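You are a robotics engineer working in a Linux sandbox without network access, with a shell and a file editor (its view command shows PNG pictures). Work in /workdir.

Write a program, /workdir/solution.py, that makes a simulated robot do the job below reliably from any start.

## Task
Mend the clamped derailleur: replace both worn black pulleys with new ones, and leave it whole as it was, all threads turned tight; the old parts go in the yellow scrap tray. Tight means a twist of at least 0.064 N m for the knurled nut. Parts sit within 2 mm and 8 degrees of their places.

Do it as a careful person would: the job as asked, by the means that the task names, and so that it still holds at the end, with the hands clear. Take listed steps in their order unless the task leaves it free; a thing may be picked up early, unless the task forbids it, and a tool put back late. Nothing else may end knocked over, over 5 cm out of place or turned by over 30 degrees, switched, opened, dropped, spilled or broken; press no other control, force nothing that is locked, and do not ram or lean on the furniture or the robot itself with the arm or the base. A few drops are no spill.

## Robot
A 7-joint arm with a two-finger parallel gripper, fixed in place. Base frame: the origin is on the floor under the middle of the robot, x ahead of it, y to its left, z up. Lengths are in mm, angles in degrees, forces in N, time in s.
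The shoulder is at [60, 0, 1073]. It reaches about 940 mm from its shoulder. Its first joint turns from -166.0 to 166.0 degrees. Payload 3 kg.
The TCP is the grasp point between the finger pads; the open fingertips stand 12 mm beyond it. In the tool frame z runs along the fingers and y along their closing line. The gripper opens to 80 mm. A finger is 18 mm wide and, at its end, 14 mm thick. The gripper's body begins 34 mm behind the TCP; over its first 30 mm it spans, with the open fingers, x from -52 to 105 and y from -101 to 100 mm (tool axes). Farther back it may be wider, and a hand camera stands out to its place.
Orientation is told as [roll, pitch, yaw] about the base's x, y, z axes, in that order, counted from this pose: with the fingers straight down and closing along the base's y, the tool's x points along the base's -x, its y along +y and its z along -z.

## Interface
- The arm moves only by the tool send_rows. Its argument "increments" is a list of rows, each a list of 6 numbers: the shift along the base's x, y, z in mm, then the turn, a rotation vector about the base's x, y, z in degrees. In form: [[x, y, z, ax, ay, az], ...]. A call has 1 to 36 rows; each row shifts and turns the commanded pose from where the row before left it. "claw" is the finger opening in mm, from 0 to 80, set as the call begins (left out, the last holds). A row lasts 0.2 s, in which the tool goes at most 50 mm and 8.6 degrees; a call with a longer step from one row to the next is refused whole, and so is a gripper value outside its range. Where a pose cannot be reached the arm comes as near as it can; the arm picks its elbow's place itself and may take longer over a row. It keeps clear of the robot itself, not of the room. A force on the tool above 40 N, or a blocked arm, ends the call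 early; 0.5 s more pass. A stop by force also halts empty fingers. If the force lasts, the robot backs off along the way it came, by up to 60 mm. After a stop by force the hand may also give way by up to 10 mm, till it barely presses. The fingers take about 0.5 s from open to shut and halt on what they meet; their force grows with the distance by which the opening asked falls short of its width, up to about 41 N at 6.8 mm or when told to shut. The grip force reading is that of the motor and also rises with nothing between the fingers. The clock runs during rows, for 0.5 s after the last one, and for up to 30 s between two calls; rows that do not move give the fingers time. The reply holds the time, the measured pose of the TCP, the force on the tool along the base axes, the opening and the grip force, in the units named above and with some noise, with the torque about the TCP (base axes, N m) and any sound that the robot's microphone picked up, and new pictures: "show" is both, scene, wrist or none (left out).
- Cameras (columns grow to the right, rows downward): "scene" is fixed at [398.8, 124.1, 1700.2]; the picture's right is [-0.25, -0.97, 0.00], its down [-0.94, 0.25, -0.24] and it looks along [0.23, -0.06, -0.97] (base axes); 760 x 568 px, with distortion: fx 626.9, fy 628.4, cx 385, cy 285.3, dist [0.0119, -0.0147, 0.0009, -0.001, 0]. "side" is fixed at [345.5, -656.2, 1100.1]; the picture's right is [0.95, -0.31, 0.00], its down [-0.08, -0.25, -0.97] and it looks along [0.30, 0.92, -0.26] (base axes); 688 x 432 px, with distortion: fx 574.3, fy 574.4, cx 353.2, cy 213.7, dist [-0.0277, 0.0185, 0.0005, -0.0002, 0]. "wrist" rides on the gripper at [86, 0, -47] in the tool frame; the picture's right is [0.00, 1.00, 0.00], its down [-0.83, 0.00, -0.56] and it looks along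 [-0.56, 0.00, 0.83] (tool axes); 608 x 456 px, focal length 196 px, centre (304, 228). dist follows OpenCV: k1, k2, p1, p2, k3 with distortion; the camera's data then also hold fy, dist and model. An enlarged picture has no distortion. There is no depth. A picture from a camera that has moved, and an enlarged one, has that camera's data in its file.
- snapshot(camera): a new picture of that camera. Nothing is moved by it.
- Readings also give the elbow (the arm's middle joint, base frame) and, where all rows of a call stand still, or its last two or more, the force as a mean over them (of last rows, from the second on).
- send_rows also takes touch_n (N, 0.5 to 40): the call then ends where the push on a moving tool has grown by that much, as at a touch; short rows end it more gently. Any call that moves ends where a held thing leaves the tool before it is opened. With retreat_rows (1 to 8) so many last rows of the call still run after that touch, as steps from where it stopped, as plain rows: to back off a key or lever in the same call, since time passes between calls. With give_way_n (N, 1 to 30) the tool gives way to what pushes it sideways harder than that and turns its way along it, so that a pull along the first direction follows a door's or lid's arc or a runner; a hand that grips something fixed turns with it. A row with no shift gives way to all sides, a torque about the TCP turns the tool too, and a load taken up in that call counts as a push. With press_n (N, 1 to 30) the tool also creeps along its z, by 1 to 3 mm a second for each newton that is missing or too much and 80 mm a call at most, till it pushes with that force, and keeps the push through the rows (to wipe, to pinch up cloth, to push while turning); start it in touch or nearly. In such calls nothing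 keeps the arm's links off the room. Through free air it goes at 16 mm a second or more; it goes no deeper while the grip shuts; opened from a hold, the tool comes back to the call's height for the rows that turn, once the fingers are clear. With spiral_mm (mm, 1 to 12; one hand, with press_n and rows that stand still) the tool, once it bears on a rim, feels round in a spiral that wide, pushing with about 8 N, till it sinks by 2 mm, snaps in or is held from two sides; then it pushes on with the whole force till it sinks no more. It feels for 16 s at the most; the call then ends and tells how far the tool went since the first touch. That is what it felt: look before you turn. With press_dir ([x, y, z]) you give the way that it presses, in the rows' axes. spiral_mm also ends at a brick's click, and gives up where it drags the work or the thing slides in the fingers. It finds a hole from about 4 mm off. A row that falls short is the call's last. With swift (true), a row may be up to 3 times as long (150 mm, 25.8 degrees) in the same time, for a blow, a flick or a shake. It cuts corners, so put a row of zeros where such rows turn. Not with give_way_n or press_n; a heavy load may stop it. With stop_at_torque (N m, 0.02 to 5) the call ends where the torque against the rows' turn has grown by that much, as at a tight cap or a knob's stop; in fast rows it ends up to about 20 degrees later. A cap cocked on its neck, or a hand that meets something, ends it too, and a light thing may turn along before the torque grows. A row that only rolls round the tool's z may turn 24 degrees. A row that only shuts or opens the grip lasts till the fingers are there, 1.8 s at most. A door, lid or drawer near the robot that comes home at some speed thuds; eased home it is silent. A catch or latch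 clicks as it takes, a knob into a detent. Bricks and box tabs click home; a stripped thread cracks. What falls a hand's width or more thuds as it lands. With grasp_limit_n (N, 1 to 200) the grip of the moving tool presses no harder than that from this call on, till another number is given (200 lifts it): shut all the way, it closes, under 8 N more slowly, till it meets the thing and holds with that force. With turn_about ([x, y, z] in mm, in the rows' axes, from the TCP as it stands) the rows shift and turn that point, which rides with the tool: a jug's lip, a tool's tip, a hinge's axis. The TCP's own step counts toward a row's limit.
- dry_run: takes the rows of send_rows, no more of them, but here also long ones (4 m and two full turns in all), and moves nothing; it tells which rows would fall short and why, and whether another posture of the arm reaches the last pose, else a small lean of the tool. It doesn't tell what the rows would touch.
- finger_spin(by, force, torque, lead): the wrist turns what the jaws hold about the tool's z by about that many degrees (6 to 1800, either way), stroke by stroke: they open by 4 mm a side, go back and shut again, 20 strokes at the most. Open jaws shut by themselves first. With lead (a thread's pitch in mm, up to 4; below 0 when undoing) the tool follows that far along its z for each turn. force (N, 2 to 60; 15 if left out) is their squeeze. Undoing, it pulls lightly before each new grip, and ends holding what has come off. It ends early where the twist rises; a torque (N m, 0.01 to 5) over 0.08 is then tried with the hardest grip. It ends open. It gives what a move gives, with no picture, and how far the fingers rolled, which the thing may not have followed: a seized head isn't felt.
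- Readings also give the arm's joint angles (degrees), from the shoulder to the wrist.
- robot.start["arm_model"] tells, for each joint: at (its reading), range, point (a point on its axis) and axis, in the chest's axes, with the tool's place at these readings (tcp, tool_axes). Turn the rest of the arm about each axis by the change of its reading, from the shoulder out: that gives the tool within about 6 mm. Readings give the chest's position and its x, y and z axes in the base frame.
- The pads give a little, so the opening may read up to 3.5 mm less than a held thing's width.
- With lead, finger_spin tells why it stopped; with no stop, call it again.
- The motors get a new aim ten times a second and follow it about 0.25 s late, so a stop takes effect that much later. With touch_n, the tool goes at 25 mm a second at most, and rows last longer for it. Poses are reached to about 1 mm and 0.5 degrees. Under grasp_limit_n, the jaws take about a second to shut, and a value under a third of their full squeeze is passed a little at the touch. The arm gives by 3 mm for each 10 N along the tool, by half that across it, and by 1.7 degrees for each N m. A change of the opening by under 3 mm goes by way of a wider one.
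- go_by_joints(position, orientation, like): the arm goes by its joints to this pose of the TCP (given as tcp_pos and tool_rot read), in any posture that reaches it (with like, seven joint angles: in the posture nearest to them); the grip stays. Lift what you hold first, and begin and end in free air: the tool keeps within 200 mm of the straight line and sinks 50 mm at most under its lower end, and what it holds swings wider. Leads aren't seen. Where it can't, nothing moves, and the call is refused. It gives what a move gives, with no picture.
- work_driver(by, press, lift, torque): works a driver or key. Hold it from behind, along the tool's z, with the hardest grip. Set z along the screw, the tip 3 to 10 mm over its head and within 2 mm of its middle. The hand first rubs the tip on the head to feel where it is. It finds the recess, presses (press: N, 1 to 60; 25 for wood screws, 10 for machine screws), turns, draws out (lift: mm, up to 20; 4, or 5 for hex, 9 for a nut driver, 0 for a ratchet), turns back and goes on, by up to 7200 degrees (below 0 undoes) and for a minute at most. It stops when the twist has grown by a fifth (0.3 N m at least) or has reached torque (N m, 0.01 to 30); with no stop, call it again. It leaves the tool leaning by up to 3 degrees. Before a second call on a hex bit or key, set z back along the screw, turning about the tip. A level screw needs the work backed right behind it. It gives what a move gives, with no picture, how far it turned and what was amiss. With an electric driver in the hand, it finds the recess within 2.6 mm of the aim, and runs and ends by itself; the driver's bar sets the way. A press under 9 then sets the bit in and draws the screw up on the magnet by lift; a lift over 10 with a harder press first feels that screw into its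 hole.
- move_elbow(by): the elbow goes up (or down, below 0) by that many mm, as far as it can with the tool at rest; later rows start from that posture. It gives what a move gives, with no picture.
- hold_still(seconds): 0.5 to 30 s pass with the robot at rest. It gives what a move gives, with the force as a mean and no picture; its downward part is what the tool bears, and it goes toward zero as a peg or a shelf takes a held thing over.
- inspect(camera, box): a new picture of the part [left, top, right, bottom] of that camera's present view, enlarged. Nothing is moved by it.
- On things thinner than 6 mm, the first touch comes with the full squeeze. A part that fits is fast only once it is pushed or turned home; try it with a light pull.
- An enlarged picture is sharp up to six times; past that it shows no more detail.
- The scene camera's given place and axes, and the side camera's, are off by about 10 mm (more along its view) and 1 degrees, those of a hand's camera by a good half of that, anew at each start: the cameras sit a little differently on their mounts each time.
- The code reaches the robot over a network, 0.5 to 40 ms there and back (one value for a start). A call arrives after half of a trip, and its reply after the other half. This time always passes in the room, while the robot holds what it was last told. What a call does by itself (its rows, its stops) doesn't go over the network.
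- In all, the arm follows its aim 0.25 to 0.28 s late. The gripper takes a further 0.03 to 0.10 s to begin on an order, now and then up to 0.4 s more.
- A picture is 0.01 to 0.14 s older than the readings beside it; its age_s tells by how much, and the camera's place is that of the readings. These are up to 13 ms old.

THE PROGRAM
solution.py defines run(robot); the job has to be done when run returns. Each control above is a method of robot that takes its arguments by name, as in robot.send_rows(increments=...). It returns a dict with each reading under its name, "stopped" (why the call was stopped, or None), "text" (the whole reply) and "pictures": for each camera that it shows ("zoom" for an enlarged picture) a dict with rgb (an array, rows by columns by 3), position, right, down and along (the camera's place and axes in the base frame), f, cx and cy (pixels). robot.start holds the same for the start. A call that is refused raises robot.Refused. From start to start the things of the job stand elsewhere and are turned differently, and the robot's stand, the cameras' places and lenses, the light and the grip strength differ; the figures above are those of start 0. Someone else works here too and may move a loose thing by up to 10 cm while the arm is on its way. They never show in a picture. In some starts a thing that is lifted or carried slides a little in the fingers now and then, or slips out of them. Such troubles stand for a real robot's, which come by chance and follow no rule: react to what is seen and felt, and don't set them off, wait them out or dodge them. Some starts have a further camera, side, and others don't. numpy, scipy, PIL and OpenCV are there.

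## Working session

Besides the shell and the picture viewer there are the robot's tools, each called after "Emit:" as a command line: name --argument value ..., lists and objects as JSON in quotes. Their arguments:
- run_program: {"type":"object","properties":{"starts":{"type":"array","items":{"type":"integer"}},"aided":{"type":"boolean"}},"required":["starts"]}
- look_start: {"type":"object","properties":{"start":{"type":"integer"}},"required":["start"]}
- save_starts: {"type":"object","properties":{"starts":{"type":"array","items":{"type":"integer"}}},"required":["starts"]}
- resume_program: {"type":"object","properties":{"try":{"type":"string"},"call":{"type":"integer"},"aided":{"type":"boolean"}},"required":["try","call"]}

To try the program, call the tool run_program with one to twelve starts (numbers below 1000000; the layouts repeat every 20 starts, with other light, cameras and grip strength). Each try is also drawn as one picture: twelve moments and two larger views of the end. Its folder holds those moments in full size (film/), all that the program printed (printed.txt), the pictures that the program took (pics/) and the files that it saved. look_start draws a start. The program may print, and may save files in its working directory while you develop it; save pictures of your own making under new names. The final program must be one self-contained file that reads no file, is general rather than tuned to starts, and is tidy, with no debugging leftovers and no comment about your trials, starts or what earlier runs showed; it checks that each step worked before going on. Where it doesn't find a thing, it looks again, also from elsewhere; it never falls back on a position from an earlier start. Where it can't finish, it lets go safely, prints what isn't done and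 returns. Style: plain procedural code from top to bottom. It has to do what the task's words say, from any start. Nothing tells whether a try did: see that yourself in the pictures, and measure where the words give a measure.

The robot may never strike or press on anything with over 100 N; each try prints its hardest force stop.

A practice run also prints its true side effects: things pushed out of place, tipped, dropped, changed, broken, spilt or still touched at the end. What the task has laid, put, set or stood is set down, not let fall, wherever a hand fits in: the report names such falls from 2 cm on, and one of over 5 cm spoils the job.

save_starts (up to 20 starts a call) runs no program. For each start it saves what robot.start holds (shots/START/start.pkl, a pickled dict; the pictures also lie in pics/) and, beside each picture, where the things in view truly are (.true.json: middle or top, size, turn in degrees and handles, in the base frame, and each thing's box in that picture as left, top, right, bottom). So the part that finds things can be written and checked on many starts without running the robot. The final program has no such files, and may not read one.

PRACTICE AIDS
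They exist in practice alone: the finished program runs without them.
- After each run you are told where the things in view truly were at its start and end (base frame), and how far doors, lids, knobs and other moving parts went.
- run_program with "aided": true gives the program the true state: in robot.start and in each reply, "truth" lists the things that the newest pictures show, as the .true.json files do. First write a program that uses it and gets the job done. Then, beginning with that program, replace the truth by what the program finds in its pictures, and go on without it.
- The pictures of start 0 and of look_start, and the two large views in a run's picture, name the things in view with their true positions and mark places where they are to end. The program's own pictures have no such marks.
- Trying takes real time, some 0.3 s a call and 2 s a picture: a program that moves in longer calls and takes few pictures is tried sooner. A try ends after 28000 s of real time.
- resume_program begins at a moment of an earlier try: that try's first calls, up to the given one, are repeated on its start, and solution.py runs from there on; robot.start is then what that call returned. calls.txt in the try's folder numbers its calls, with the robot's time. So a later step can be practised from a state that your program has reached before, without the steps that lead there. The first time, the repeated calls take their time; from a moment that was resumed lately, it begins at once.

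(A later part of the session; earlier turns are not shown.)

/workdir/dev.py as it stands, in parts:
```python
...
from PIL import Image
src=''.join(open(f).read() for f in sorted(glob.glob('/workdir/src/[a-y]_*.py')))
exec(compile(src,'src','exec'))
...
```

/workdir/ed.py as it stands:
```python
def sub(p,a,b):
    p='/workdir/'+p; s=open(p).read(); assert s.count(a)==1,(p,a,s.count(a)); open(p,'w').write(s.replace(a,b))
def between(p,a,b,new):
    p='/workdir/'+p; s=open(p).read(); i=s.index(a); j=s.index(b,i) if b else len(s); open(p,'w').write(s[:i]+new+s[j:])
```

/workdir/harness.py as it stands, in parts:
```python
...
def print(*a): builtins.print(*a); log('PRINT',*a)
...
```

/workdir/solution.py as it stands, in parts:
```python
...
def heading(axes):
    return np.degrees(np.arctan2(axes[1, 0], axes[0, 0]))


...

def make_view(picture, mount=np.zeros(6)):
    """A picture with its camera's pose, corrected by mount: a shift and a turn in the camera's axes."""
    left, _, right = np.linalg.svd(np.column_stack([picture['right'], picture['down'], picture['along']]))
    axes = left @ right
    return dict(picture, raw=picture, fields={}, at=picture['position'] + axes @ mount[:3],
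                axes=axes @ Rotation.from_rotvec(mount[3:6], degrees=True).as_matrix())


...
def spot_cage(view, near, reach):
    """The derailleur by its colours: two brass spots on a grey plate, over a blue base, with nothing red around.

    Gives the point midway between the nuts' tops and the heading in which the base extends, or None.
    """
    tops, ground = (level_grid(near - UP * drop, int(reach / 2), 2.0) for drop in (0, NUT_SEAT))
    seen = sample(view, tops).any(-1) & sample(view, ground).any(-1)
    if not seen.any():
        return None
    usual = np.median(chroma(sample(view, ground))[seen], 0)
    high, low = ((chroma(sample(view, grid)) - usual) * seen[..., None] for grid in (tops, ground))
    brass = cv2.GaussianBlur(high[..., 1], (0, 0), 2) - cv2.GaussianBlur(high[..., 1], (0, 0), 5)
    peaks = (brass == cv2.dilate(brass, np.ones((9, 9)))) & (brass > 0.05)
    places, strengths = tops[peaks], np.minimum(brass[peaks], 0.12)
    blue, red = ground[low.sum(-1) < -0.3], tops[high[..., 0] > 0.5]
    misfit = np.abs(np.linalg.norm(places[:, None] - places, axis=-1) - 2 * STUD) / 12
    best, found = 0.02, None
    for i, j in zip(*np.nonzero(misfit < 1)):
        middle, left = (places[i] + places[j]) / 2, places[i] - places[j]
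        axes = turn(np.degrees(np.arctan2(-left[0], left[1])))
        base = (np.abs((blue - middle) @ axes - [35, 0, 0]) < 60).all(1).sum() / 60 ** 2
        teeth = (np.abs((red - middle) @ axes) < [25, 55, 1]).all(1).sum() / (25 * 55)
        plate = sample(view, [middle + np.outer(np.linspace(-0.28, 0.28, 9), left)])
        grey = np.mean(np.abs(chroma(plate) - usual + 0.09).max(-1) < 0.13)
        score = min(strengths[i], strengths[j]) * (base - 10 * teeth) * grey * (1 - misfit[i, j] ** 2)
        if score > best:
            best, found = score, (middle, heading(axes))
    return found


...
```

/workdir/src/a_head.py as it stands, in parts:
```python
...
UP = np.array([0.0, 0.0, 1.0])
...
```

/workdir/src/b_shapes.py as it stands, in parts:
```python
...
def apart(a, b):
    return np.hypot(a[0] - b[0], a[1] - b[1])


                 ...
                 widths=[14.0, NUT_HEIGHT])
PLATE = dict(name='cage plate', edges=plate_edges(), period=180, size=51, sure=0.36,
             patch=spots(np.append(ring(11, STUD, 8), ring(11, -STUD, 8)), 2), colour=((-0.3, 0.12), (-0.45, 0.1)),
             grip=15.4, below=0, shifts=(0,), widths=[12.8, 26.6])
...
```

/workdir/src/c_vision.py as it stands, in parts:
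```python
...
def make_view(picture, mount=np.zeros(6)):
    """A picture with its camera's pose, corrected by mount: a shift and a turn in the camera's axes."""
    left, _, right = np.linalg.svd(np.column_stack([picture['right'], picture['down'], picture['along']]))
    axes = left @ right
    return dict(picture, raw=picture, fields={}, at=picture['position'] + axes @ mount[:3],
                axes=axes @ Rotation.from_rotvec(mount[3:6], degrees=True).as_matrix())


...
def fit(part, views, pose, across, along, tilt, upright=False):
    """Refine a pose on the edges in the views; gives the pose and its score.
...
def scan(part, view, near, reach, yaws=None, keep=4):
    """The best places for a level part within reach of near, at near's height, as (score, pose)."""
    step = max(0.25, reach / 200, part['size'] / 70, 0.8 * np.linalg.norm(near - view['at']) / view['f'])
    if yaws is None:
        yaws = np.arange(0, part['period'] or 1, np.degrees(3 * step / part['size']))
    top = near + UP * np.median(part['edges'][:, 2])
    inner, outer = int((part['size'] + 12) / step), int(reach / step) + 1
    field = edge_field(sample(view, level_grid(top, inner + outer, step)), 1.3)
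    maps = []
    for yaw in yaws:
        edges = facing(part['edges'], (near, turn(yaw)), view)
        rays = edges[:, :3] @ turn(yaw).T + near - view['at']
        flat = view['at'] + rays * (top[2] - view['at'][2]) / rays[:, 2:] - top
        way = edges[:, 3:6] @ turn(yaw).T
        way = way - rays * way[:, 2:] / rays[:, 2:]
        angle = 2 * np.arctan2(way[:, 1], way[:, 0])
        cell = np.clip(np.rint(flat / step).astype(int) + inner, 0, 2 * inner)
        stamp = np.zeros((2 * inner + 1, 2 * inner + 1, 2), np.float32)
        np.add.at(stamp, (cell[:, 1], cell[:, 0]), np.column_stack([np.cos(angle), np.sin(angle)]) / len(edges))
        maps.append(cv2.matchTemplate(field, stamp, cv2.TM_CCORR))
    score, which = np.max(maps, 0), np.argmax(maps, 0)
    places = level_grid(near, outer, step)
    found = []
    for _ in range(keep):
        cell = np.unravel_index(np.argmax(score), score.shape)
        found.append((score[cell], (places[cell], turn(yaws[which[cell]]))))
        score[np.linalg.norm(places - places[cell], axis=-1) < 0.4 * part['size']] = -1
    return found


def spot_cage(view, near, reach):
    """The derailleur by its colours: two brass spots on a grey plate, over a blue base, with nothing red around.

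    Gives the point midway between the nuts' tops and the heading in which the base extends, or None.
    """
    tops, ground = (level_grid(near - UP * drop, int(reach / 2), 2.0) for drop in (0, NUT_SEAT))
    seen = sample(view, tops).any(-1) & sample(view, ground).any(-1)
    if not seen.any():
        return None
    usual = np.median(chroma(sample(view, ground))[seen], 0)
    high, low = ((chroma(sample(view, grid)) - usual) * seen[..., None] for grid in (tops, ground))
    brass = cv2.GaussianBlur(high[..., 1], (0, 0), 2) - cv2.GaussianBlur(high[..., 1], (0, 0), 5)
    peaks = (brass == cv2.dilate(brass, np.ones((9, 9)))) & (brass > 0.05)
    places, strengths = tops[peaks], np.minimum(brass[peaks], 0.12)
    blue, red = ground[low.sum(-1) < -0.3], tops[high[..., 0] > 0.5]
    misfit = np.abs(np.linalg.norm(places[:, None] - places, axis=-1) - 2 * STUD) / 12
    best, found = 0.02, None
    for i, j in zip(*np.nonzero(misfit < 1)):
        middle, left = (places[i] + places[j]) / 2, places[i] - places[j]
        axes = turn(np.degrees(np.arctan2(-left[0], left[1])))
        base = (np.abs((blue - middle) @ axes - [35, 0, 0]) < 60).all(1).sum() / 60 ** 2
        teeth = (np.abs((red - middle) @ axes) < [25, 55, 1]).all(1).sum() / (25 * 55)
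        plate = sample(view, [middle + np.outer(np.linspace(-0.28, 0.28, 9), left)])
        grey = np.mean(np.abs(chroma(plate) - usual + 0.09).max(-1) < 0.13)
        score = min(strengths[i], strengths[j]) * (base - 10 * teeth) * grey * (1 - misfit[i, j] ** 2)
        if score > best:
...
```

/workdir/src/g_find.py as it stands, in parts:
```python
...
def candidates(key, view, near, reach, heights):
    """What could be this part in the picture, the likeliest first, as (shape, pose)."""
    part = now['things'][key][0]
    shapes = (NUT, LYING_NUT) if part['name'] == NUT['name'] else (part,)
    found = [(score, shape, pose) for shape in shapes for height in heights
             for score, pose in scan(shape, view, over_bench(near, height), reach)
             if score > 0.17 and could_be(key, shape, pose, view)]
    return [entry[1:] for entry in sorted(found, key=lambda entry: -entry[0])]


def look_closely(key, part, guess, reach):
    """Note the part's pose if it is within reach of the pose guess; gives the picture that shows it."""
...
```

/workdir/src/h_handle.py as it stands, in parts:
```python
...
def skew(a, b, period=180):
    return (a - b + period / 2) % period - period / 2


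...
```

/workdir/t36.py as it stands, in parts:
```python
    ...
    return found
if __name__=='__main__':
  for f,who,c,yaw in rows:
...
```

View /workdir/runs/052_start91/film.png

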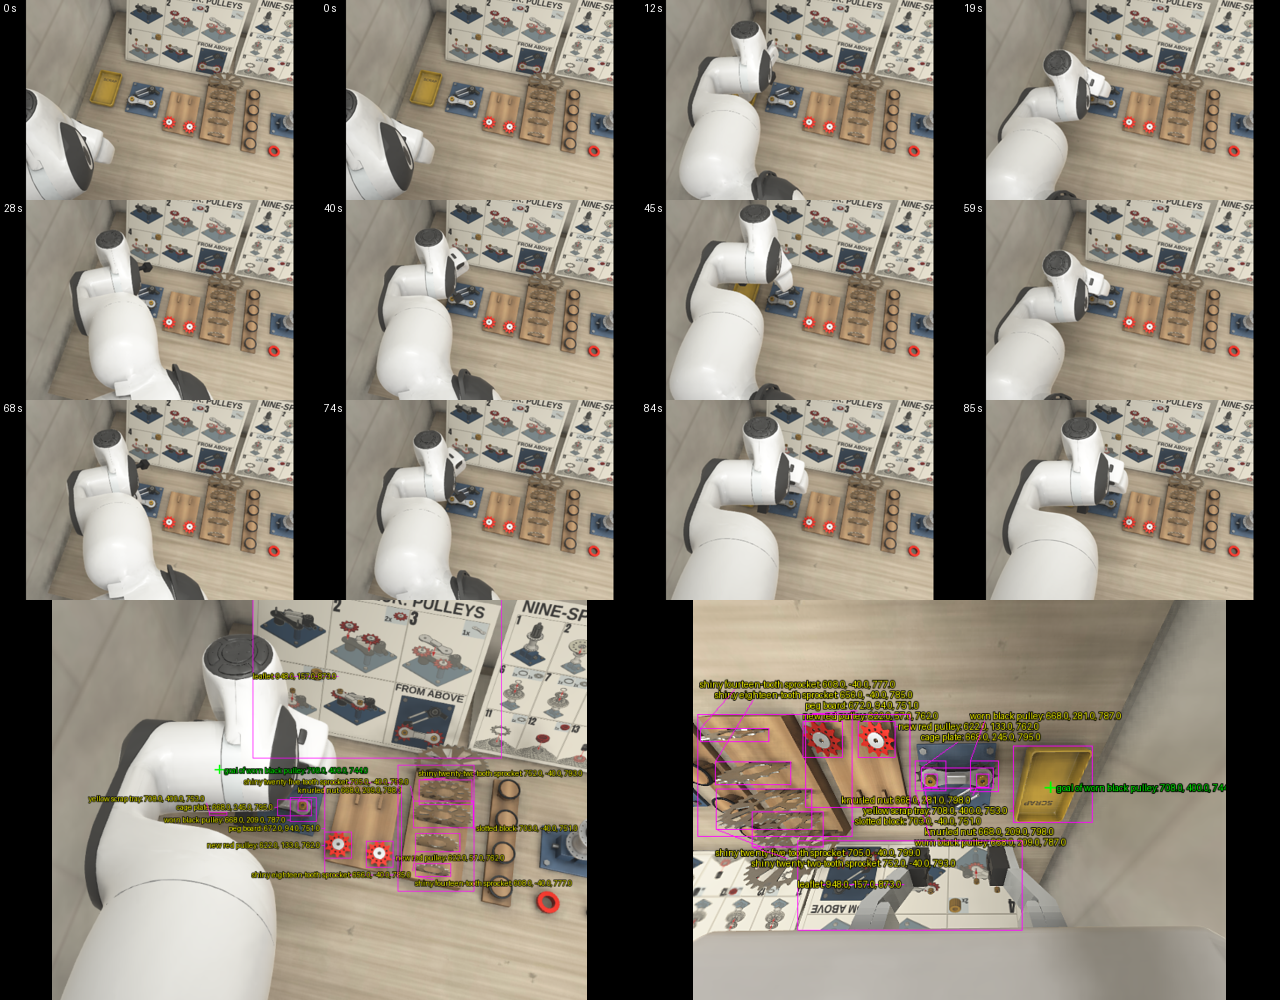

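```bash
cd /workdir && python3 - <<'E'
import cv2,glob,numpy as np
fs=sorted(glob.glob('runs/052_start91/pics/*_zoom.png'))
ims=[cv2.resize(cv2.imread(f),(360,270)) for f in fs]
print([cv2.imread(f).shape for f in fs][:3],len(fs))
while len(ims)%5: ims.append(np.zeros_like(ims[0]))
cv2.imwrite('/tmp/m.png',np.vstack([np.hstack(ims[i:i+5]) for i in range(0,len(ims),5)]))
E
cat runs/052_start91/pics/008_zoom.json; cat harness.py; ls
```

```text
[(456, 608, 3), (456, 608, 3), (456, 608, 3)] 21
{"position": [642.3, 334.0, 956.0], "right": [0.5988, 0.8009, -0.0036], "down": [0.6646, -0.4944, 0.5603], "along": [0.447, -0.338, -0.8282], "f": 668.0, "cx": 297.2, "cy": 414.2, "age_s": 0.08}

# ======== development harness
import builtins, pickle, sys, time, traceback
_t0=time.process_time()
def log(*a):
    with open('log.txt','a') as f: builtins.print(*[np.round(x,2).tolist() if isinstance(x,(np.ndarray,float,np.floating)) else x for x in a],file=f)
_skip=('clock','tcp_pos','tool_rot','ft_force','moment','grip_width','grip_force','joint angles','elbow','chest position','chest axes',"joints allow a turn about the tool's z of",'mean force','stops so far')
class _Spy:
    def __init__(s,r): s.r=r; s.start=r.start; s.Refused=r.Refused; s.n=0; s.pic=0; s.truth=r.start.get('truth')
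    def __getattr__(s,name):
        f=getattr(s.r,name)
        def call(**k):
            r=f(**k); s.n+=1
            who='/'.join([x.name for x in traceback.extract_stack()[:-1] if x.filename.endswith('solution.py') and x.name not in('run','send','<genexpr>','call','wrapped')][-3:])
            if r.get('pictures'):
                s.pic+=1; s.truth=r.get('truth')
                for c,p in r['pictures'].items():
                    q=dict(p); q['rgb']=cv2.imencode('.png',p['rgb'])[1]
                    pickle.dump(dict(pic=q,r={a:b for a,b in now['reply'].items() if a not in('pictures','text','truth')},truth=s.truth,who=who,now={a:b for a,b in now.items() if a in('mount','cage','heading','bench colour','grip','aim','carried')}),open(f'v{s.n:04d}.pkl','wb'))
                log(f'#{s.n}',who,'PIC')
            else:
                with open('arm.txt','a') as fa: builtins.print(s.n,*r['tcp_pos'],*r['tool_rot'],*r['elbow'],*r['joint angles'],file=fa)
                extra=[l.split('; the commanded')[0].replace('the force on the tool changed by as much as was asked','touch') for l in r['text'].split('\n') if l.split(':')[0] not in _skip]
                log(f'#{s.n}',who,r['clock'],*r['tcp_pos'],'r',*r['tool_rot'],'F',*r.get('mean force',r['ft_force']),'Mz',r['moment'][2],'w',r['grip_width'],'g',r['grip_force'],'j2','%.0f/%.0f'%(r['joint angles'][1],((np.array(r['elbow'])-[60,0,0])@turn(azimuth(np.array(r['tcp_pos'])-[60,0,0])))[1]),*extra,'|',*(np.sum(k['increments'],0)[:3] if 'increments' in k else []))
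            return r
        return call
def _true(name,p):
    t=[x for x in (now['robot'].truth or []) if x['name']==name and 'centre' in x]
    if not t: return ''
    x=min(t,key=lambda x:np.linalg.norm(np.array(x['centre'])-p)); return f"TRUE {x['centre']} yaw {x['yaw']} tilt {x['tilt']}"
def _wrap(name,show):
    if name not in globals(): return
    f=globals()[name]
    def wrapped(*a,**k):
        r=f(*a,**k); log('   ',name,*show(r,*a,**k)); return r
    globals()[name]=wrapped
_wrap('fit',lambda r,part,views,*a,**k:(part['name'],len(views),r[0][0],'yaw',heading(r[0][1]),'slant',slant(r[0][1]),'score',float(r[1]),_true(part['name'],r[0][0])))
_wrap('adjust',lambda r,*a:(now['mount'],now['cage'],now['heading'],'miss',float(np.median(r)),float(r.max()),len(r)))
_wrap('spot_cage',lambda r,*a:r or ['none'])
_wrap('feel_nut_top',lambda r:(r,))
_wrap('choose_grip',lambda r,*a,**k:r)
_wrap('drag',lambda r,key:(key,now['things'][key][1][0]))
_wrap('tip',lambda r,*a,**k:(r,))
_wrap('free_spot',lambda r,*a,**k:r)
_wrap('tray_spot',lambda r,*a,**k:r)
_wrap('measure_grip',lambda r,*a,**k:(now['grip'][0],Rotation.from_matrix(now['grip'][1]).as_euler('xyz',degrees=True)))
_wrap('scan_',lambda r,part,view,near,reach,*a,**k:(part['name'],near,reach,[(round(float(s),2),np.round(p[0][:2]).tolist()) for s,p in r[:2]]))
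_wrap('slip_on',lambda r,*a:(a[0],r))
_wrap('start_thread',lambda r,*a:(a[0],r))
_wrap('sits',lambda r,key,left,seat:(key,r,now['things'][key][1][0]-on_cage(0,left,seat),slant(now['things'][key][1][1])))
def _dump(r,*a):
    pickle.dump({k:v for k,v in now.items() if k not in('robot','reply')},open('state.pkl','wb')); return [(k,np.round(v[1][0]).tolist()) for k,v in now['things'].items()]
_wrap('survey',_dump)
def print(*a): builtins.print(*a); log('PRINT',*a)
_run=run
def run(robot):
    try: _run(_Spy(robot))
    finally: log('cpu',time.process_time()-_t0)
__pycache__
bak
body.py
build.sh
cmp.py
dev.py
devlib.py
dg.py
dr.py
e1.py
ed.py
ev.py
harness.py
lying.pkl
mont.py
nutdata.pkl
ok.py
pics
pl.py
runs
seg.py
shots
solution.py
src
start0
t1.py
t10.py
t11.py
t12.py
t13.py
t14.py
t15.py
t16.py
t17.py
t18.py
t19.py
t2.py
t20.py
t21.py
t22.py
t23.py
t24.py
t25.py
t26.py
t27.py
t28.py
t29.py
t3.py
t30.py
t31.py
t32.py
t33.py
t34.py
t35.py
t36.py
t37.py
t38.py
t4.py
t5.py
t6.py
t7.py
t8.py
t9.py
vis.py
```

View /tmp/m.png

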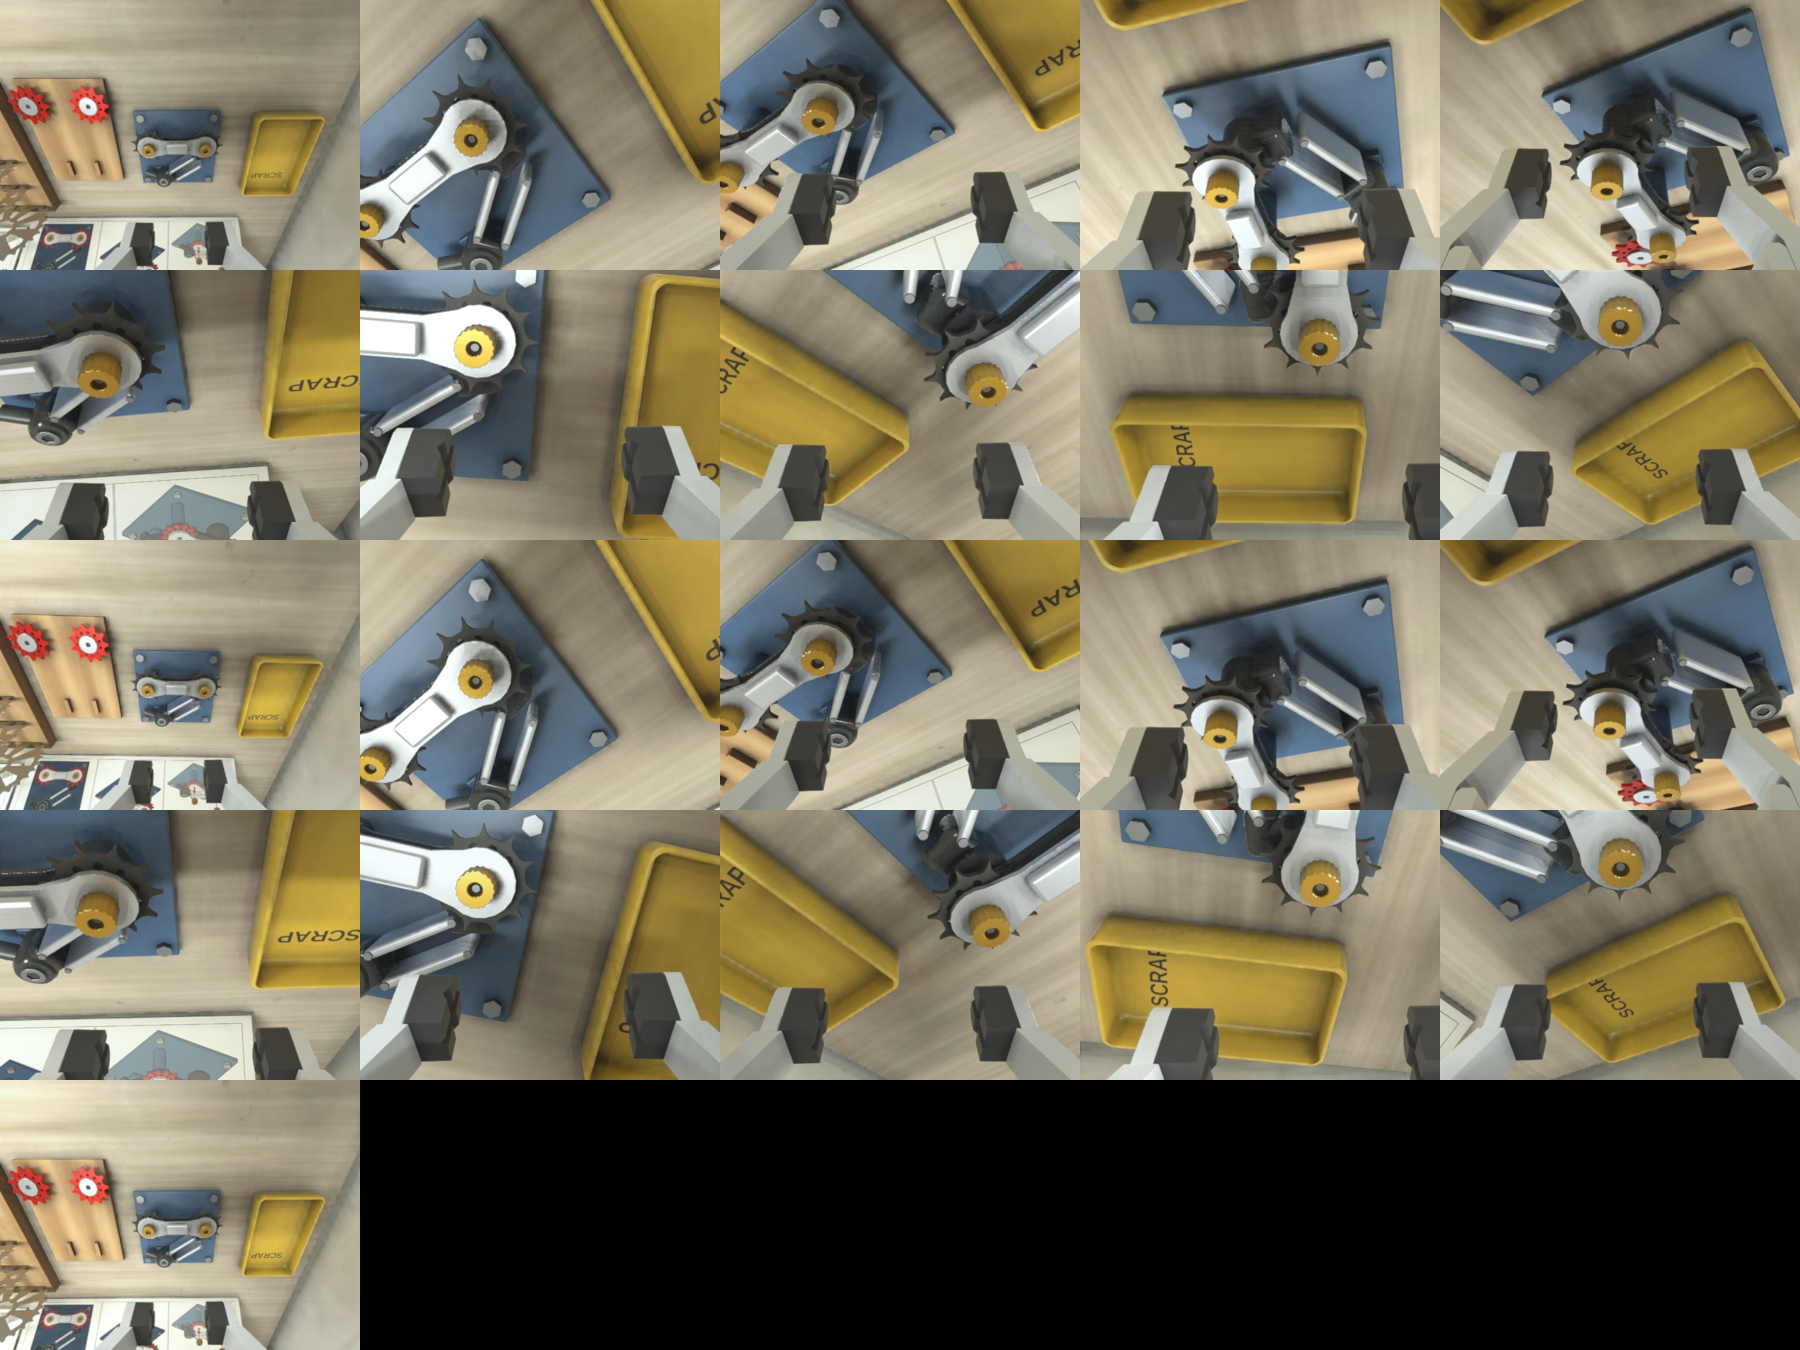

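```bash
cd /workdir && cat > t39.py <<'E'
import json,cv2,numpy as np,importlib,re
import solution as S
def load(p):
    d=json.load(open(p+'.json')); d={k:(np.array(v,float) if isinstance(v,list) else v) for k,v in d.items()}
    d['rgb']=cv2.imread(p+'.png')[...,::-1].copy(); return d
src=open('solution.py').read()
src=src.replace("        if score > best:\n            best, found = score, (middle, heading(axes))","        if score>0.005: print('  ',middle.round(),round(heading(axes)),'s',strengths[i].round(3),strengths[j].round(3),'base',round(base,2),'teeth',round(teeth,3),'grey',round(grey,2),'mis',misfit[i,j].round(2),'score',round(score,3))\n        if score > best:\n            best, found = score, (middle, heading(axes))")
G={}; exec(src,G)
R='runs/052_start91/pics/'
f=G['spot_cage'](G['make_view'](load(R+'001_scene')),np.array([400,0,803.]),900); print(f)
for n in ('004','040','076'):
    print(n,G['spot_cage'](G['make_view'](load(R+n+'_zoom')),f[0],120))
E
python3 t39.py; ls shots | wc -l; ls runs | sed 's/_.*//' | uniq -c | tr '\n' ' '
```

```text
   [864.  29. 803.] 50 s 0.12 0.077 base 0.34 teeth 0.022 grey 0.89 mis 0.51 score 0.006
   [705. 233. 803.] 156 s 0.069 0.054 base 0.47 teeth 0.0 grey 0.78 mis 0.04 score 0.019
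   [646. 248. 803.] -180 s 0.12 0.12 base 0.27 teeth 0.0 grey 1.0 mis 0.0 score 0.032
   [705. 233. 803.] -24 s 0.054 0.069 base 0.25 teeth 0.0 grey 0.78 mis 0.04 score 0.01
   [683. 275. 803.] -104 s 0.054 0.12 base 0.49 teeth 0.0 grey 0.44 mis 0.35 score 0.01
   [646. 248. 803.] 0 s 0.12 0.12 base 0.5 teeth 0.0 grey 1.0 mis 0.0 score 0.06
(array([646., 248., 803.]), np.float64(0.0))
   [690. 239. 803.] 136 s 0.12 0.054 base 0.37 teeth 0.0 grey 0.44 mis 0.25 score 0.008
   [664. 244. 803.] -180 s 0.12 0.12 base 0.26 teeth 0.0 grey 1.0 mis 0.67 score 0.018
   [690. 239. 803.] -44 s 0.054 0.12 base 0.32 teeth 0.0 grey 0.44 mis 0.25 score 0.007
   [692. 298. 803.] -143 s 0.054 0.12 base 0.34 teeth 0.0 grey 0.89 mis 0.67 score 0.009
   [704. 298. 803.] -159 s 0.054 0.12 base 0.33 teeth 0.0 grey 1.0 mis 0.3 score 0.016
   [710. 298. 803.] -169 s 0.054 0.12 base 0.3 teeth 0.0 grey 1.0 mis 0.57 score 0.011
   [721. 302. 803.] 172 s 0.054 0.12 base 0.23 teeth 0.0 grey 1.0 mis 0.06 score 0.012
   [664. 244. 803.] 0 s 0.12 0.12 base 0.48 teeth 0.0 grey 1.0 mis 0.67 score 0.032
   [646. 303. 803.] -146 s 0.12 0.12 base 0.15 teeth 0.0 grey 0.89 mis 0.59 score 0.01
   [684. 303. 803.] 143 s 0.12 0.12 base 0.11 teeth 0.0 grey 0.89 mis 0.4 score 0.01
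   [623. 262. 803.] -18 s 0.05 0.06 base 0.34 teeth 0.0 grey 0.33 mis 0.04 score 0.006
   [658. 313. 803.] -120 s 0.055 0.12 base 0.23 teeth 0.0 grey 0.89 mis 0.25 score 0.011
   [620. 295. 803.] -13 s 0.12 0.057 base 0.21 teeth 0.0 grey 0.89 mis 0.02 score 0.011
   [646. 303. 803.] 34 s 0.12 0.12 base 0.14 teeth 0.0 grey 0.89 mis 0.59 score 0.01
   [704. 298. 803.] 21 s 0.12 0.054 base 0.15 teeth 0.0 grey 1.0 mis 0.3 score 0.007
   [663. 313. 803.] -60 s 0.12 0.05 base 0.36 teeth 0.0 grey 0.89 mis 0.4 score 0.013
   [710. 298. 803.] 11 s 0.12 0.054 base 0.16 teeth 0.0 grey 1.0 mis 0.57 score 0.006
   [684. 303. 803.] -37 s 0.12 0.12 base 0.32 teeth 0.0 grey 0.89 mis 0.4 score 0.029
   [669. 313. 803.] -64 s 0.12 0.05 base 0.37 teeth 0.0 grey 0.89 mis 0.49 score 0.012
   [721. 302. 803.] -8 s 0.12 0.054 base 0.15 teeth 0.0 grey 1.0 mis 0.06 score 0.008
004 (array([664., 244., 803.]), np.float64(0.0))
   [690. 239. 803.] 136 s 0.12 0.053 base 0.37 teeth 0.0 grey 0.44 mis 0.25 score 0.008
   [664. 244. 803.] -180 s 0.12 0.12 base 0.26 teeth 0.0 grey 1.0 mis 0.67 score 0.018
   [690. 239. 803.] -44 s 0.053 0.12 base 0.32 teeth 0.0 grey 0.44 mis 0.25 score 0.007
   [703. 298. 803.] -158 s 0.053 0.12 base 0.33 teeth 0.0 grey 1.0 mis 0.24 score 0.016
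   [710. 298. 803.] -169 s 0.053 0.12 base 0.3 teeth 0.0 grey 1.0 mis 0.57 score 0.011
   [721. 301. 803.] 172 s 0.053 0.12 base 0.23 teeth 0.0 grey 1.0 mis 0.11 score 0.012
   [664. 244. 803.] 0 s 0.12 0.12 base 0.48 teeth 0.0 grey 1.0 mis 0.67 score 0.032
   [637. 252. 803.] -48 s 0.12 0.062 base 0.36 teeth 0.0 grey 0.33 mis 0.02 score 0.008
   [646. 302. 803.] -145 s 0.12 0.12 base 0.16 teeth 0.0 grey 1.0 mis 0.73 score 0.009
   [684. 303. 803.] 143 s 0.12 0.12 base 0.11 teeth 0.0 grey 1.0 mis 0.4 score 0.011
   [620. 261. 803.] -17 s 0.051 0.062 base 0.33 teeth 0.0 grey 0.33 mis 0.25 score 0.005
   [659. 311. 803.] -119 s 0.056 0.12 base 0.24 teeth 0.0 grey 1.0 mis 0.11 score 0.013
   [619. 292. 803.] -14 s 0.12 0.061 base 0.22 teeth 0.0 grey 0.89 mis 0.18 score 0.011
   [646. 302. 803.] 35 s 0.12 0.12 base 0.14 teeth 0.0 grey 1.0 mis 0.73 score 0.008
   [703. 298. 803.] 22 s 0.12 0.053 base 0.15 teeth 0.0 grey 1.0 mis 0.24 score 0.007
   [660. 312. 803.] -59 s 0.12 0.051 base 0.35 teeth 0.0 grey 0.89 mis 0.17 score 0.016
   [710. 298. 803.] 11 s 0.12 0.053 base 0.15 teeth 0.0 grey 1.0 mis 0.57 score 0.005
   [684. 303. 803.] -37 s 0.12 0.12 base 0.31 teeth 0.0 grey 1.0 mis 0.4 score 0.032
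   [721. 301. 803.] -8 s 0.12 0.053 base 0.15 teeth 0.0 grey 1.0 mis 0.11 score 0.008
040 (array([664., 244., 803.]), np.float64(0.0))
   [690. 239. 803.] 136 s 0.12 0.053 base 0.37 teeth 0.0 grey 0.44 mis 0.25 score 0.008
   [664. 244. 803.] -180 s 0.12 0.12 base 0.26 teeth 0.0 grey 1.0 mis 0.67 score 0.017
   [690. 239. 803.] -44 s 0.053 0.12 base 0.32 teeth 0.0 grey 0.44 mis 0.25 score 0.007
   [703. 298. 803.] -158 s 0.053 0.12 base 0.33 teeth 0.0 grey 1.0 mis 0.24 score 0.016
   [710. 298. 803.] -169 s 0.053 0.12 base 0.3 teeth 0.0 grey 1.0 mis 0.57 score 0.011
   [721. 302. 803.] 172 s 0.053 0.12 base 0.23 teeth 0.0 grey 1.0 mis 0.06 score 0.012
   [664. 244. 803.] 0 s 0.12 0.12 base 0.48 teeth 0.0 grey 1.0 mis 0.67 score 0.032
   [638. 253. 803.] -49 s 0.12 0.06 base 0.36 teeth 0.0 grey 0.33 mis 0.21 score 0.007
   [646. 303. 803.] -146 s 0.12 0.12 base 0.15 teeth 0.0 grey 1.0 mis 0.59 score 0.012
   [684. 303. 803.] 143 s 0.12 0.12 base 0.11 teeth 0.0 grey 0.89 mis 0.4 score 0.01
   [622. 263. 803.] -17 s 0.051 0.06 base 0.34 teeth 0.0 grey 0.33 mis 0.25 score 0.005
   [659. 313. 803.] -119 s 0.056 0.12 base 0.23 teeth 0.0 grey 0.89 mis 0.11 score 0.011
   [620. 295. 803.] -13 s 0.12 0.059 base 0.21 teeth 0.0 grey 1.0 mis 0.02 score 0.013
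   [646. 303. 803.] 34 s 0.12 0.12 base 0.14 teeth 0.0 grey 1.0 mis 0.59 score 0.011
   [703. 298. 803.] 22 s 0.12 0.053 base 0.15 teeth 0.0 grey 1.0 mis 0.24 score 0.007
   [661. 313. 803.] -60 s 0.12 0.051 base 0.36 teeth 0.0 grey 0.89 mis 0.4 score 0.013
   [710. 298. 803.] 11 s 0.12 0.053 base 0.16 teeth 0.0 grey 1.0 mis 0.57 score 0.006
   [684. 303. 803.] -37 s 0.12 0.12 base 0.32 teeth 0.0 grey 0.89 mis 0.4 score 0.028
   [668. 313. 803.] -65 s 0.12 0.051 base 0.37 teeth 0.0 grey 0.89 mis 0.64 score 0.01
   [721. 302. 803.] -8 s 0.12 0.053 base 0.15 teeth 0.0 grey 1.0 mis 0.06 score 0.008
076 (array([664., 244., 803.]), np.float64(0.0))
20
      1 002       1 003       1 004       1 005       2 006      12 007       1 008       1 009       1 010       6 011       3 012       1 013       3 014       4 015       2 016       2 017       1 018       1 019       2 020       8 021      12 022       4 023       4 024      12 025      12 026       1 027       1 028       1 029       1 030       1 031       1 032       1 033       1 034       1 035       1 036       1 037       1 038       1 039      12 040      12 041      12 042       3 043       1 044       1 045       1 046      12 047       6 048       6 049       4 050       2 051      12 052 
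```

```bash
cd /workdir && nproc && ls -d runs/04[0-9]_* runs/05*_* runs/02[156]* | wc -l; ls runs/041_start52 | head -8; ls runs/041_start52/pics | head; ls runs/025_start*/pics | head -12; ls shots; ls shots/0 shots/0/pics; cat ed.py; grep -n "spot_cage" src/*.py
```

```text
2
116
arm.txt
calls.txt
film
film.png
log.txt
pics
printed.txt
solution.py
000_scene.json
000_scene.png
000_side.json
000_side.png
000_wrist.json
000_wrist.png
001_scene.json
001_scene.png
005_zoom.json
005_zoom.png
runs/025_start40/pics:
000_scene.json
000_scene.png
000_side.json
000_side.png
000_wrist.json
000_wrist.png
001_scene.json
001_scene.png
004_zoom.json
004_zoom.png
008_zoom.json
0
1
10
11
12
13
14
15
16
17
18
19
2
3
4
5
6
7
8
9
shots/0:
pics
start.pkl

shots/0/pics:
000_scene.json
000_scene.png
000_scene.true.json
000_side.json
000_side.png
000_side.true.json
000_wrist.json
000_wrist.png
000_wrist.true.json
def sub(p,a,b):
    p='/workdir/'+p; s=open(p).read(); assert s.count(a)==1,(p,a,s.count(a)); open(p,'w').write(s.replace(a,b))
def between(p,a,b,new):
    p='/workdir/'+p; s=open(p).read(); i=s.index(a); j=s.index(b,i) if b else len(s); open(p,'w').write(s[:i]+new+s[j:])
src/c_vision.py:139:def spot_cage(view, near, reach):
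src/e_rig.py:28:            found = found or spot_cage(make_view(now['robot'].snapshot(camera=camera)['pictures'][camera]), guess, 900)
src/e_rig.py:33:            found = spot_cage(look(found[0], 150), found[0], 120)
```

```bash
cd /workdir && python3 - <<'E'
from ed import *
between('src/c_vision.py','def spot_cage','    tops, ground =','''def spot_cage(view, near, reach):
    """The derailleur by its colours: two brass spots on a grey plate, over a blue base, with nothing red around.

    Gives what could be it, the likeliest first: the point midway between the nuts' tops, and the base's heading.
    """
''')
sub('src/c_vision.py','''    if not seen.any():
        return None
''','''    if not seen.any():
        return []
''')
sub('src/c_vision.py','    best, found = 0.02, None\n','    found = []\n')
sub('src/c_vision.py','''        if score > best:
            best, found = score, (middle, heading(axes))
    return found''','''        if score > 0.01:
            found.append((score, middle, heading(axes)))
    return [entry[1:] for entry in sorted(found, key=lambda entry: -entry[0])]''')
E
cat > t40.py <<'E'
import json,cv2,numpy as np,glob,re,os,pickle,time
src=''.join(open(f).read() for f in sorted(glob.glob('src/[a-y]_*.py')))
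src=src.replace("return [entry[1:] for entry in sorted(found, key=lambda entry: -entry[0])]\n\n\n# ---------------------------------------------------------------- the arm","return sorted(found, key=lambda entry: -entry[0])\n# ")
G={}; exec(src,G); globals().update({k:v for k,v in G.items() if not k.startswith('__')})
def load(p):
    d=json.load(open(p+'.json')); d={k:(np.array(v,float) if isinstance(v,list) else v) for k,v in d.items()}
    d['rgb']=cv2.imread(p+'.png')[...,::-1].copy(); return d
true={}
for l in range(20):
    t=json.load(open(f'shots/{l}/pics/000_scene.true.json'))
    t=t if isinstance(t,list) else list(t.values())[0]
    p=[x for x in t if x['name']=='cage plate'][0]; true[l]=(np.array(p['centre']),p['yaw']+90)
runs={}
for r in sorted(glob.glob('runs/0[2-5]*_start*')):
    if os.path.exists(r+'/pics/001_scene.png') and glob.glob(r+'/pics/00[3-6]_zoom.png'): runs[int(r.split('start')[1])]=r
if __name__=='__main__':
  print(len(runs))
  for s,r in sorted(runs.items()):
    c,h=true[s%20]
    ok=lambda e,tol: apart(e[1],c)<tol and abs(skew(e[2],h,360))<20
    f=spot_cage(make_view(load(r+'/pics/001_scene')),np.array([400,0,803.]),900)
    a=[e[0] for e in f if ok(e,60)][:1]; b=[e for e in f if not ok(e,60)][:1]
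    v=make_view(load(sorted(glob.glob(r+'/pics/00[3-6]_zoom.png'))[0][:-4]))
    g=spot_cage(v,f[0][1],120)
    a2=[e for e in g if ok(e,15)][:1]; b2=[e for e in g if not ok(e,15)][:1]
    F=lambda e:(round(float(e[0][0]),3),int(apart(e[0][1],c)),int(skew(e[0][2],h,360))) if e else '-'
    print(s,np.round(a,3),F(b),'|',F(a2),F(b2))
E
python3 t40.py
```

```text
Traceback (most recent call last):
  File "/workdir/t40.py", line 12, in <module>
    p=[x for x in t if x['name']=='cage plate'][0]; true[l]=(np.array(p['centre']),p['yaw']+90)
                  ^
TypeError: 'float' object is not iterable
```

```bash
cd /workdir && head -c 900 shots/0/pics/000_scene.true.json
```

```text
{"time_s": 0.0, "things": [{"name": "cage plate", "centre": [668.0, 95.0, 795.0], "size": [102.0, 30.0, 8.0], "yaw": -90.0, "tilt": 0, "foot_top_z": [791.0, 799.0], "box": [325, 246, 391, 277]}, {"name": "new red pulley", "centre": [536.0, -18.0, 762.0], "size": [49.0, 49.0, 8.0], "yaw": -89.0, "tilt": 0, "foot_top_z": [758.0, 766.0], "box": [437, 314, 470, 346]}, {"name": "new red pulley", "centre": [537.0, -94.0, 762.0], "size": [49.0, 49.0, 8.0], "yaw": -89.0, "tilt": 0, "foot_top_z": [758.0, 766.0], "box": [485, 301, 517, 333]}, {"name": "knurled nut", "centre": [668.0, 131.0, 798.0], "size": [15.0, 15.0, 10.0], "yaw": -90.0, "tilt": 0, "foot_top_z": [793.0, 803.0], "box": [330, 260, 341, 272]}, {"name": "knurled nut", "centre": [668.0, 59.0, 798.0], "size": [15.0, 15.0, 10.0], "yaw": -90.0, "tilt": 0, "foot_top_z": [793.0, 803.0], "box": [377, 249, 387, 260]}, {"name": "worn black p
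```

```bash
cd /workdir && python3 - <<'E'
from ed import *
sub('t40.py',"""    t=json.load(open(f'shots/{l}/pics/000_scene.true.json'))
    t=t if isinstance(t,list) else list(t.values())[0]
""","""    t=[x for f in glob.glob(f'shots/{l}/pics/*.true.json') for x in json.load(open(f))['things']]
""")
E
python3 t40.py
```

```text
97
0 [0.051] (0.021, 10, -180) | (0.057, 4, 0) (0.031, 4, -180)
1 [0.032] (0.011, 258, 40) | (0.062, 1, 1) (0.033, 1, -178)
2 [0.039] (0.026, 8, 25) | (0.057, 6, 0) (0.021, 6, -180)
3 [0.056] (0.032, 31, -180) | (0.061, 2, 0) (0.033, 2, -180)
4 [0.046] (0.018, 2, -178) | (0.064, 6, 1) (0.041, 70, -41)
5 [0.046] (0.021, 11, -180) | (0.046, 1, 1) (0.021, 1, -178)
6 [0.06] (0.027, 3, -180) | (0.057, 4, 0) (0.032, 4, -180)
7 [0.041] (0.018, 22, 43) | (0.062, 1, 0) (0.029, 1, -180)
8 [0.053] (0.028, 9, 178) | (0.055, 6, 1) (0.029, 6, -178)
9 [0.053] (0.026, 9, 178) | (0.056, 11, 1) (0.028, 11, -178)
10 [0.058] (0.028, 11, -180) | (0.06, 2, 0) (0.03, 2, -180)
11 [0.062] (0.028, 14, -180) | (0.061, 6, 0) (0.031, 66, -31)
12 [0.058] (0.028, 13, -178) | (0.042, 8, 1) (0.022, 8, -178)
13 [0.064] (0.028, 32, -180) | (0.061, 7, 1) (0.03, 7, -178)
15 [0.046] (0.021, 27, -180) | (0.06, 2, 0) (0.035, 2, -180)
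16 [0.064] (0.025, 4, -180) | (0.059, 5, 1) (0.029, 5, -178)
18 [0.057] (0.022, 23, -180) | (0.057, 2, 1) (0.03, 2, -178)
19 [0.062] (0.029, 8, -178) | (0.061, 5, 0) (0.03, 5, -180)Traceback (most recent call last):
  File "/workdir/t40.py", line 23, in <module>
    g=spot_cage(v,f[0][1],120)
                  ~^^^
IndexError: list index out of range
```

```bash
cd /workdir && python3 - <<'E'
from ed import *
sub('t40.py',"g=spot_cage(v,f[0][1],120)","g=spot_cage(v,f[0][1] if f else c+UP*8,120)")
sub('t40.py',"    print(s,np.round(a,3),F(b),'|',F(a2),F(b2))","""    bb=[e for e in f if apart(e[1],c)>45][:1]; bb2=[e for e in g if apart(e[1],c)>20][:1]
    if not a or not a2 or (b and b[0][0]>0.68*a[0]) or (b2 and b2[0][0]>0.62*a2[0][0]): print(s,r,np.round(a,3),F(b),F(bb),'|',F(a2),F(b2),F(bb2))""")
E
python3 t40.py
```

```text
97
4 runs/048_start4 [0.046] (0.018, 2, -178) (0.017, 269, 45) | (0.064, 6, 1) (0.041, 70, -41) (0.041, 70, -41)
20 runs/050_start20 [] - - | (0.061, 5, -1) (0.031, 5, 178) (0.012, 62, 14)
21 runs/050_start21 [] - - | (0.062, 4, 0) (0.03, 4, -180) (0.014, 75, -121)
29 runs/023_start29 [0.066] (0.031, 27, -180) (0.014, 83, -114) | (0.053, 5, -1) (0.034, 5, 178) (0.022, 54, -100)
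41 runs/025_start41 [0.034] (0.014, 253, 39) (0.014, 253, 39) | (0.054, 2, 0) (0.039, 63, -40) (0.039, 63, -40)
43 runs/025_start43 [0.059] (0.025, 16, -180) (0.015, 81, 156) | (0.059, 8, 0) (0.038, 64, -38) (0.038, 64, -38)
64 runs/043_start64 [0.057] (0.028, 5, 178) (0.012, 47, -105) | (0.039, 6, 0) (0.024, 59, -30) (0.024, 59, -30)
70 runs/042_start70 [0.057] (0.026, 21, -178) - | (0.052, 10, 1) (0.039, 70, -40) (0.039, 70, -40)
74 runs/042_start74 [] (0.015, 564, 166) (0.015, 564, 166) | - - -
76 runs/051_start76 [] - - | (0.058, 5, 1) (0.031, 5, -178) (0.015, 66, 53)
85 runs/047_start85 [] - - | (0.054, 4, 0) (0.024, 4, -180) (0.014, 58, -3)
91 runs/052_start91 [0.06] (0.032, 22, -180) - | (0.032, 4, 0) (0.029, 60, -36) (0.029, 60, -36)
```

```bash
cd /workdir && cat > t41.py <<'E'
from t40 import *
T=[];Fs=[]
for s,r in sorted(runs.items()):
    c,h=true[s%20]
    v=make_view(load(sorted(glob.glob(r+'/pics/00[3-6]_zoom.png'))[0][:-4]))
    g=spot_cage(v,c+UP*8,120)
    t0=time.process_time(); row=[]
    for sc,m,y in g[:6]:
        rough=scan(PLATE,v,m-UP*12,14,y+np.array([82,86,90,94,98]),keep=1)[0]
        pose,score=fit(PLATE,[v],rough[1],1,6,2)
        good=apart(pose[0],c)<15 and abs(skew(heading(pose[1])-90,h))<8
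        (T if good else Fs).append((score,rough[0],s)); row.append((good,round(float(score),2)))
    if not any(x[0] for x in row): print(s,r,'none',row)
T=np.array(T);Fs=np.array(Fs)
print(len(T),len(Fs))
for k in (0,1):
    print('true low',T[np.argsort(T[:,k])[:12]][:,[k,2]].round(2).tolist()); print('false high',Fs[np.argsort(-Fs[:,k])[:12]][:,[k,2]].round(2).tolist())
E
time python3 t41.py
```

```text
194 268
true low [[0.63, 97.0], [0.63, 97.0], [0.65, 33.0], [0.65, 10.0], [0.65, 33.0], [0.65, 10.0], [0.65, 80.0], [0.65, 80.0], [0.66, 91.0], [0.66, 91.0], [0.66, 18.0], [0.66, 88.0]]
false high [[0.38, 99.0], [0.32, 56.0], [0.31, 92.0], [0.3, 35.0], [0.29, 5.0], [0.29, 42.0], [0.29, 25.0], [0.28, 79.0], [0.28, 20.0], [0.28, 0.0], [0.27, 95.0], [0.27, 60.0]]
true low [[0.51, 64.0], [0.51, 64.0], [0.51, 91.0], [0.51, 91.0], [0.52, 78.0], [0.52, 78.0], [0.52, 12.0], [0.52, 12.0], [0.53, 45.0], [0.53, 45.0], [0.55, 36.0], [0.55, 36.0]]
false high [[0.34, 5.0], [0.31, 56.0], [0.29, 35.0], [0.28, 36.0], [0.28, 40.0], [0.28, 92.0], [0.27, 80.0], [0.27, 16.0], [0.27, 79.0], [0.27, 96.0], [0.27, 25.0], [0.26, 20.0]]
real	1m21.364s
user	1m20.020s
sys	0m1.488s
```

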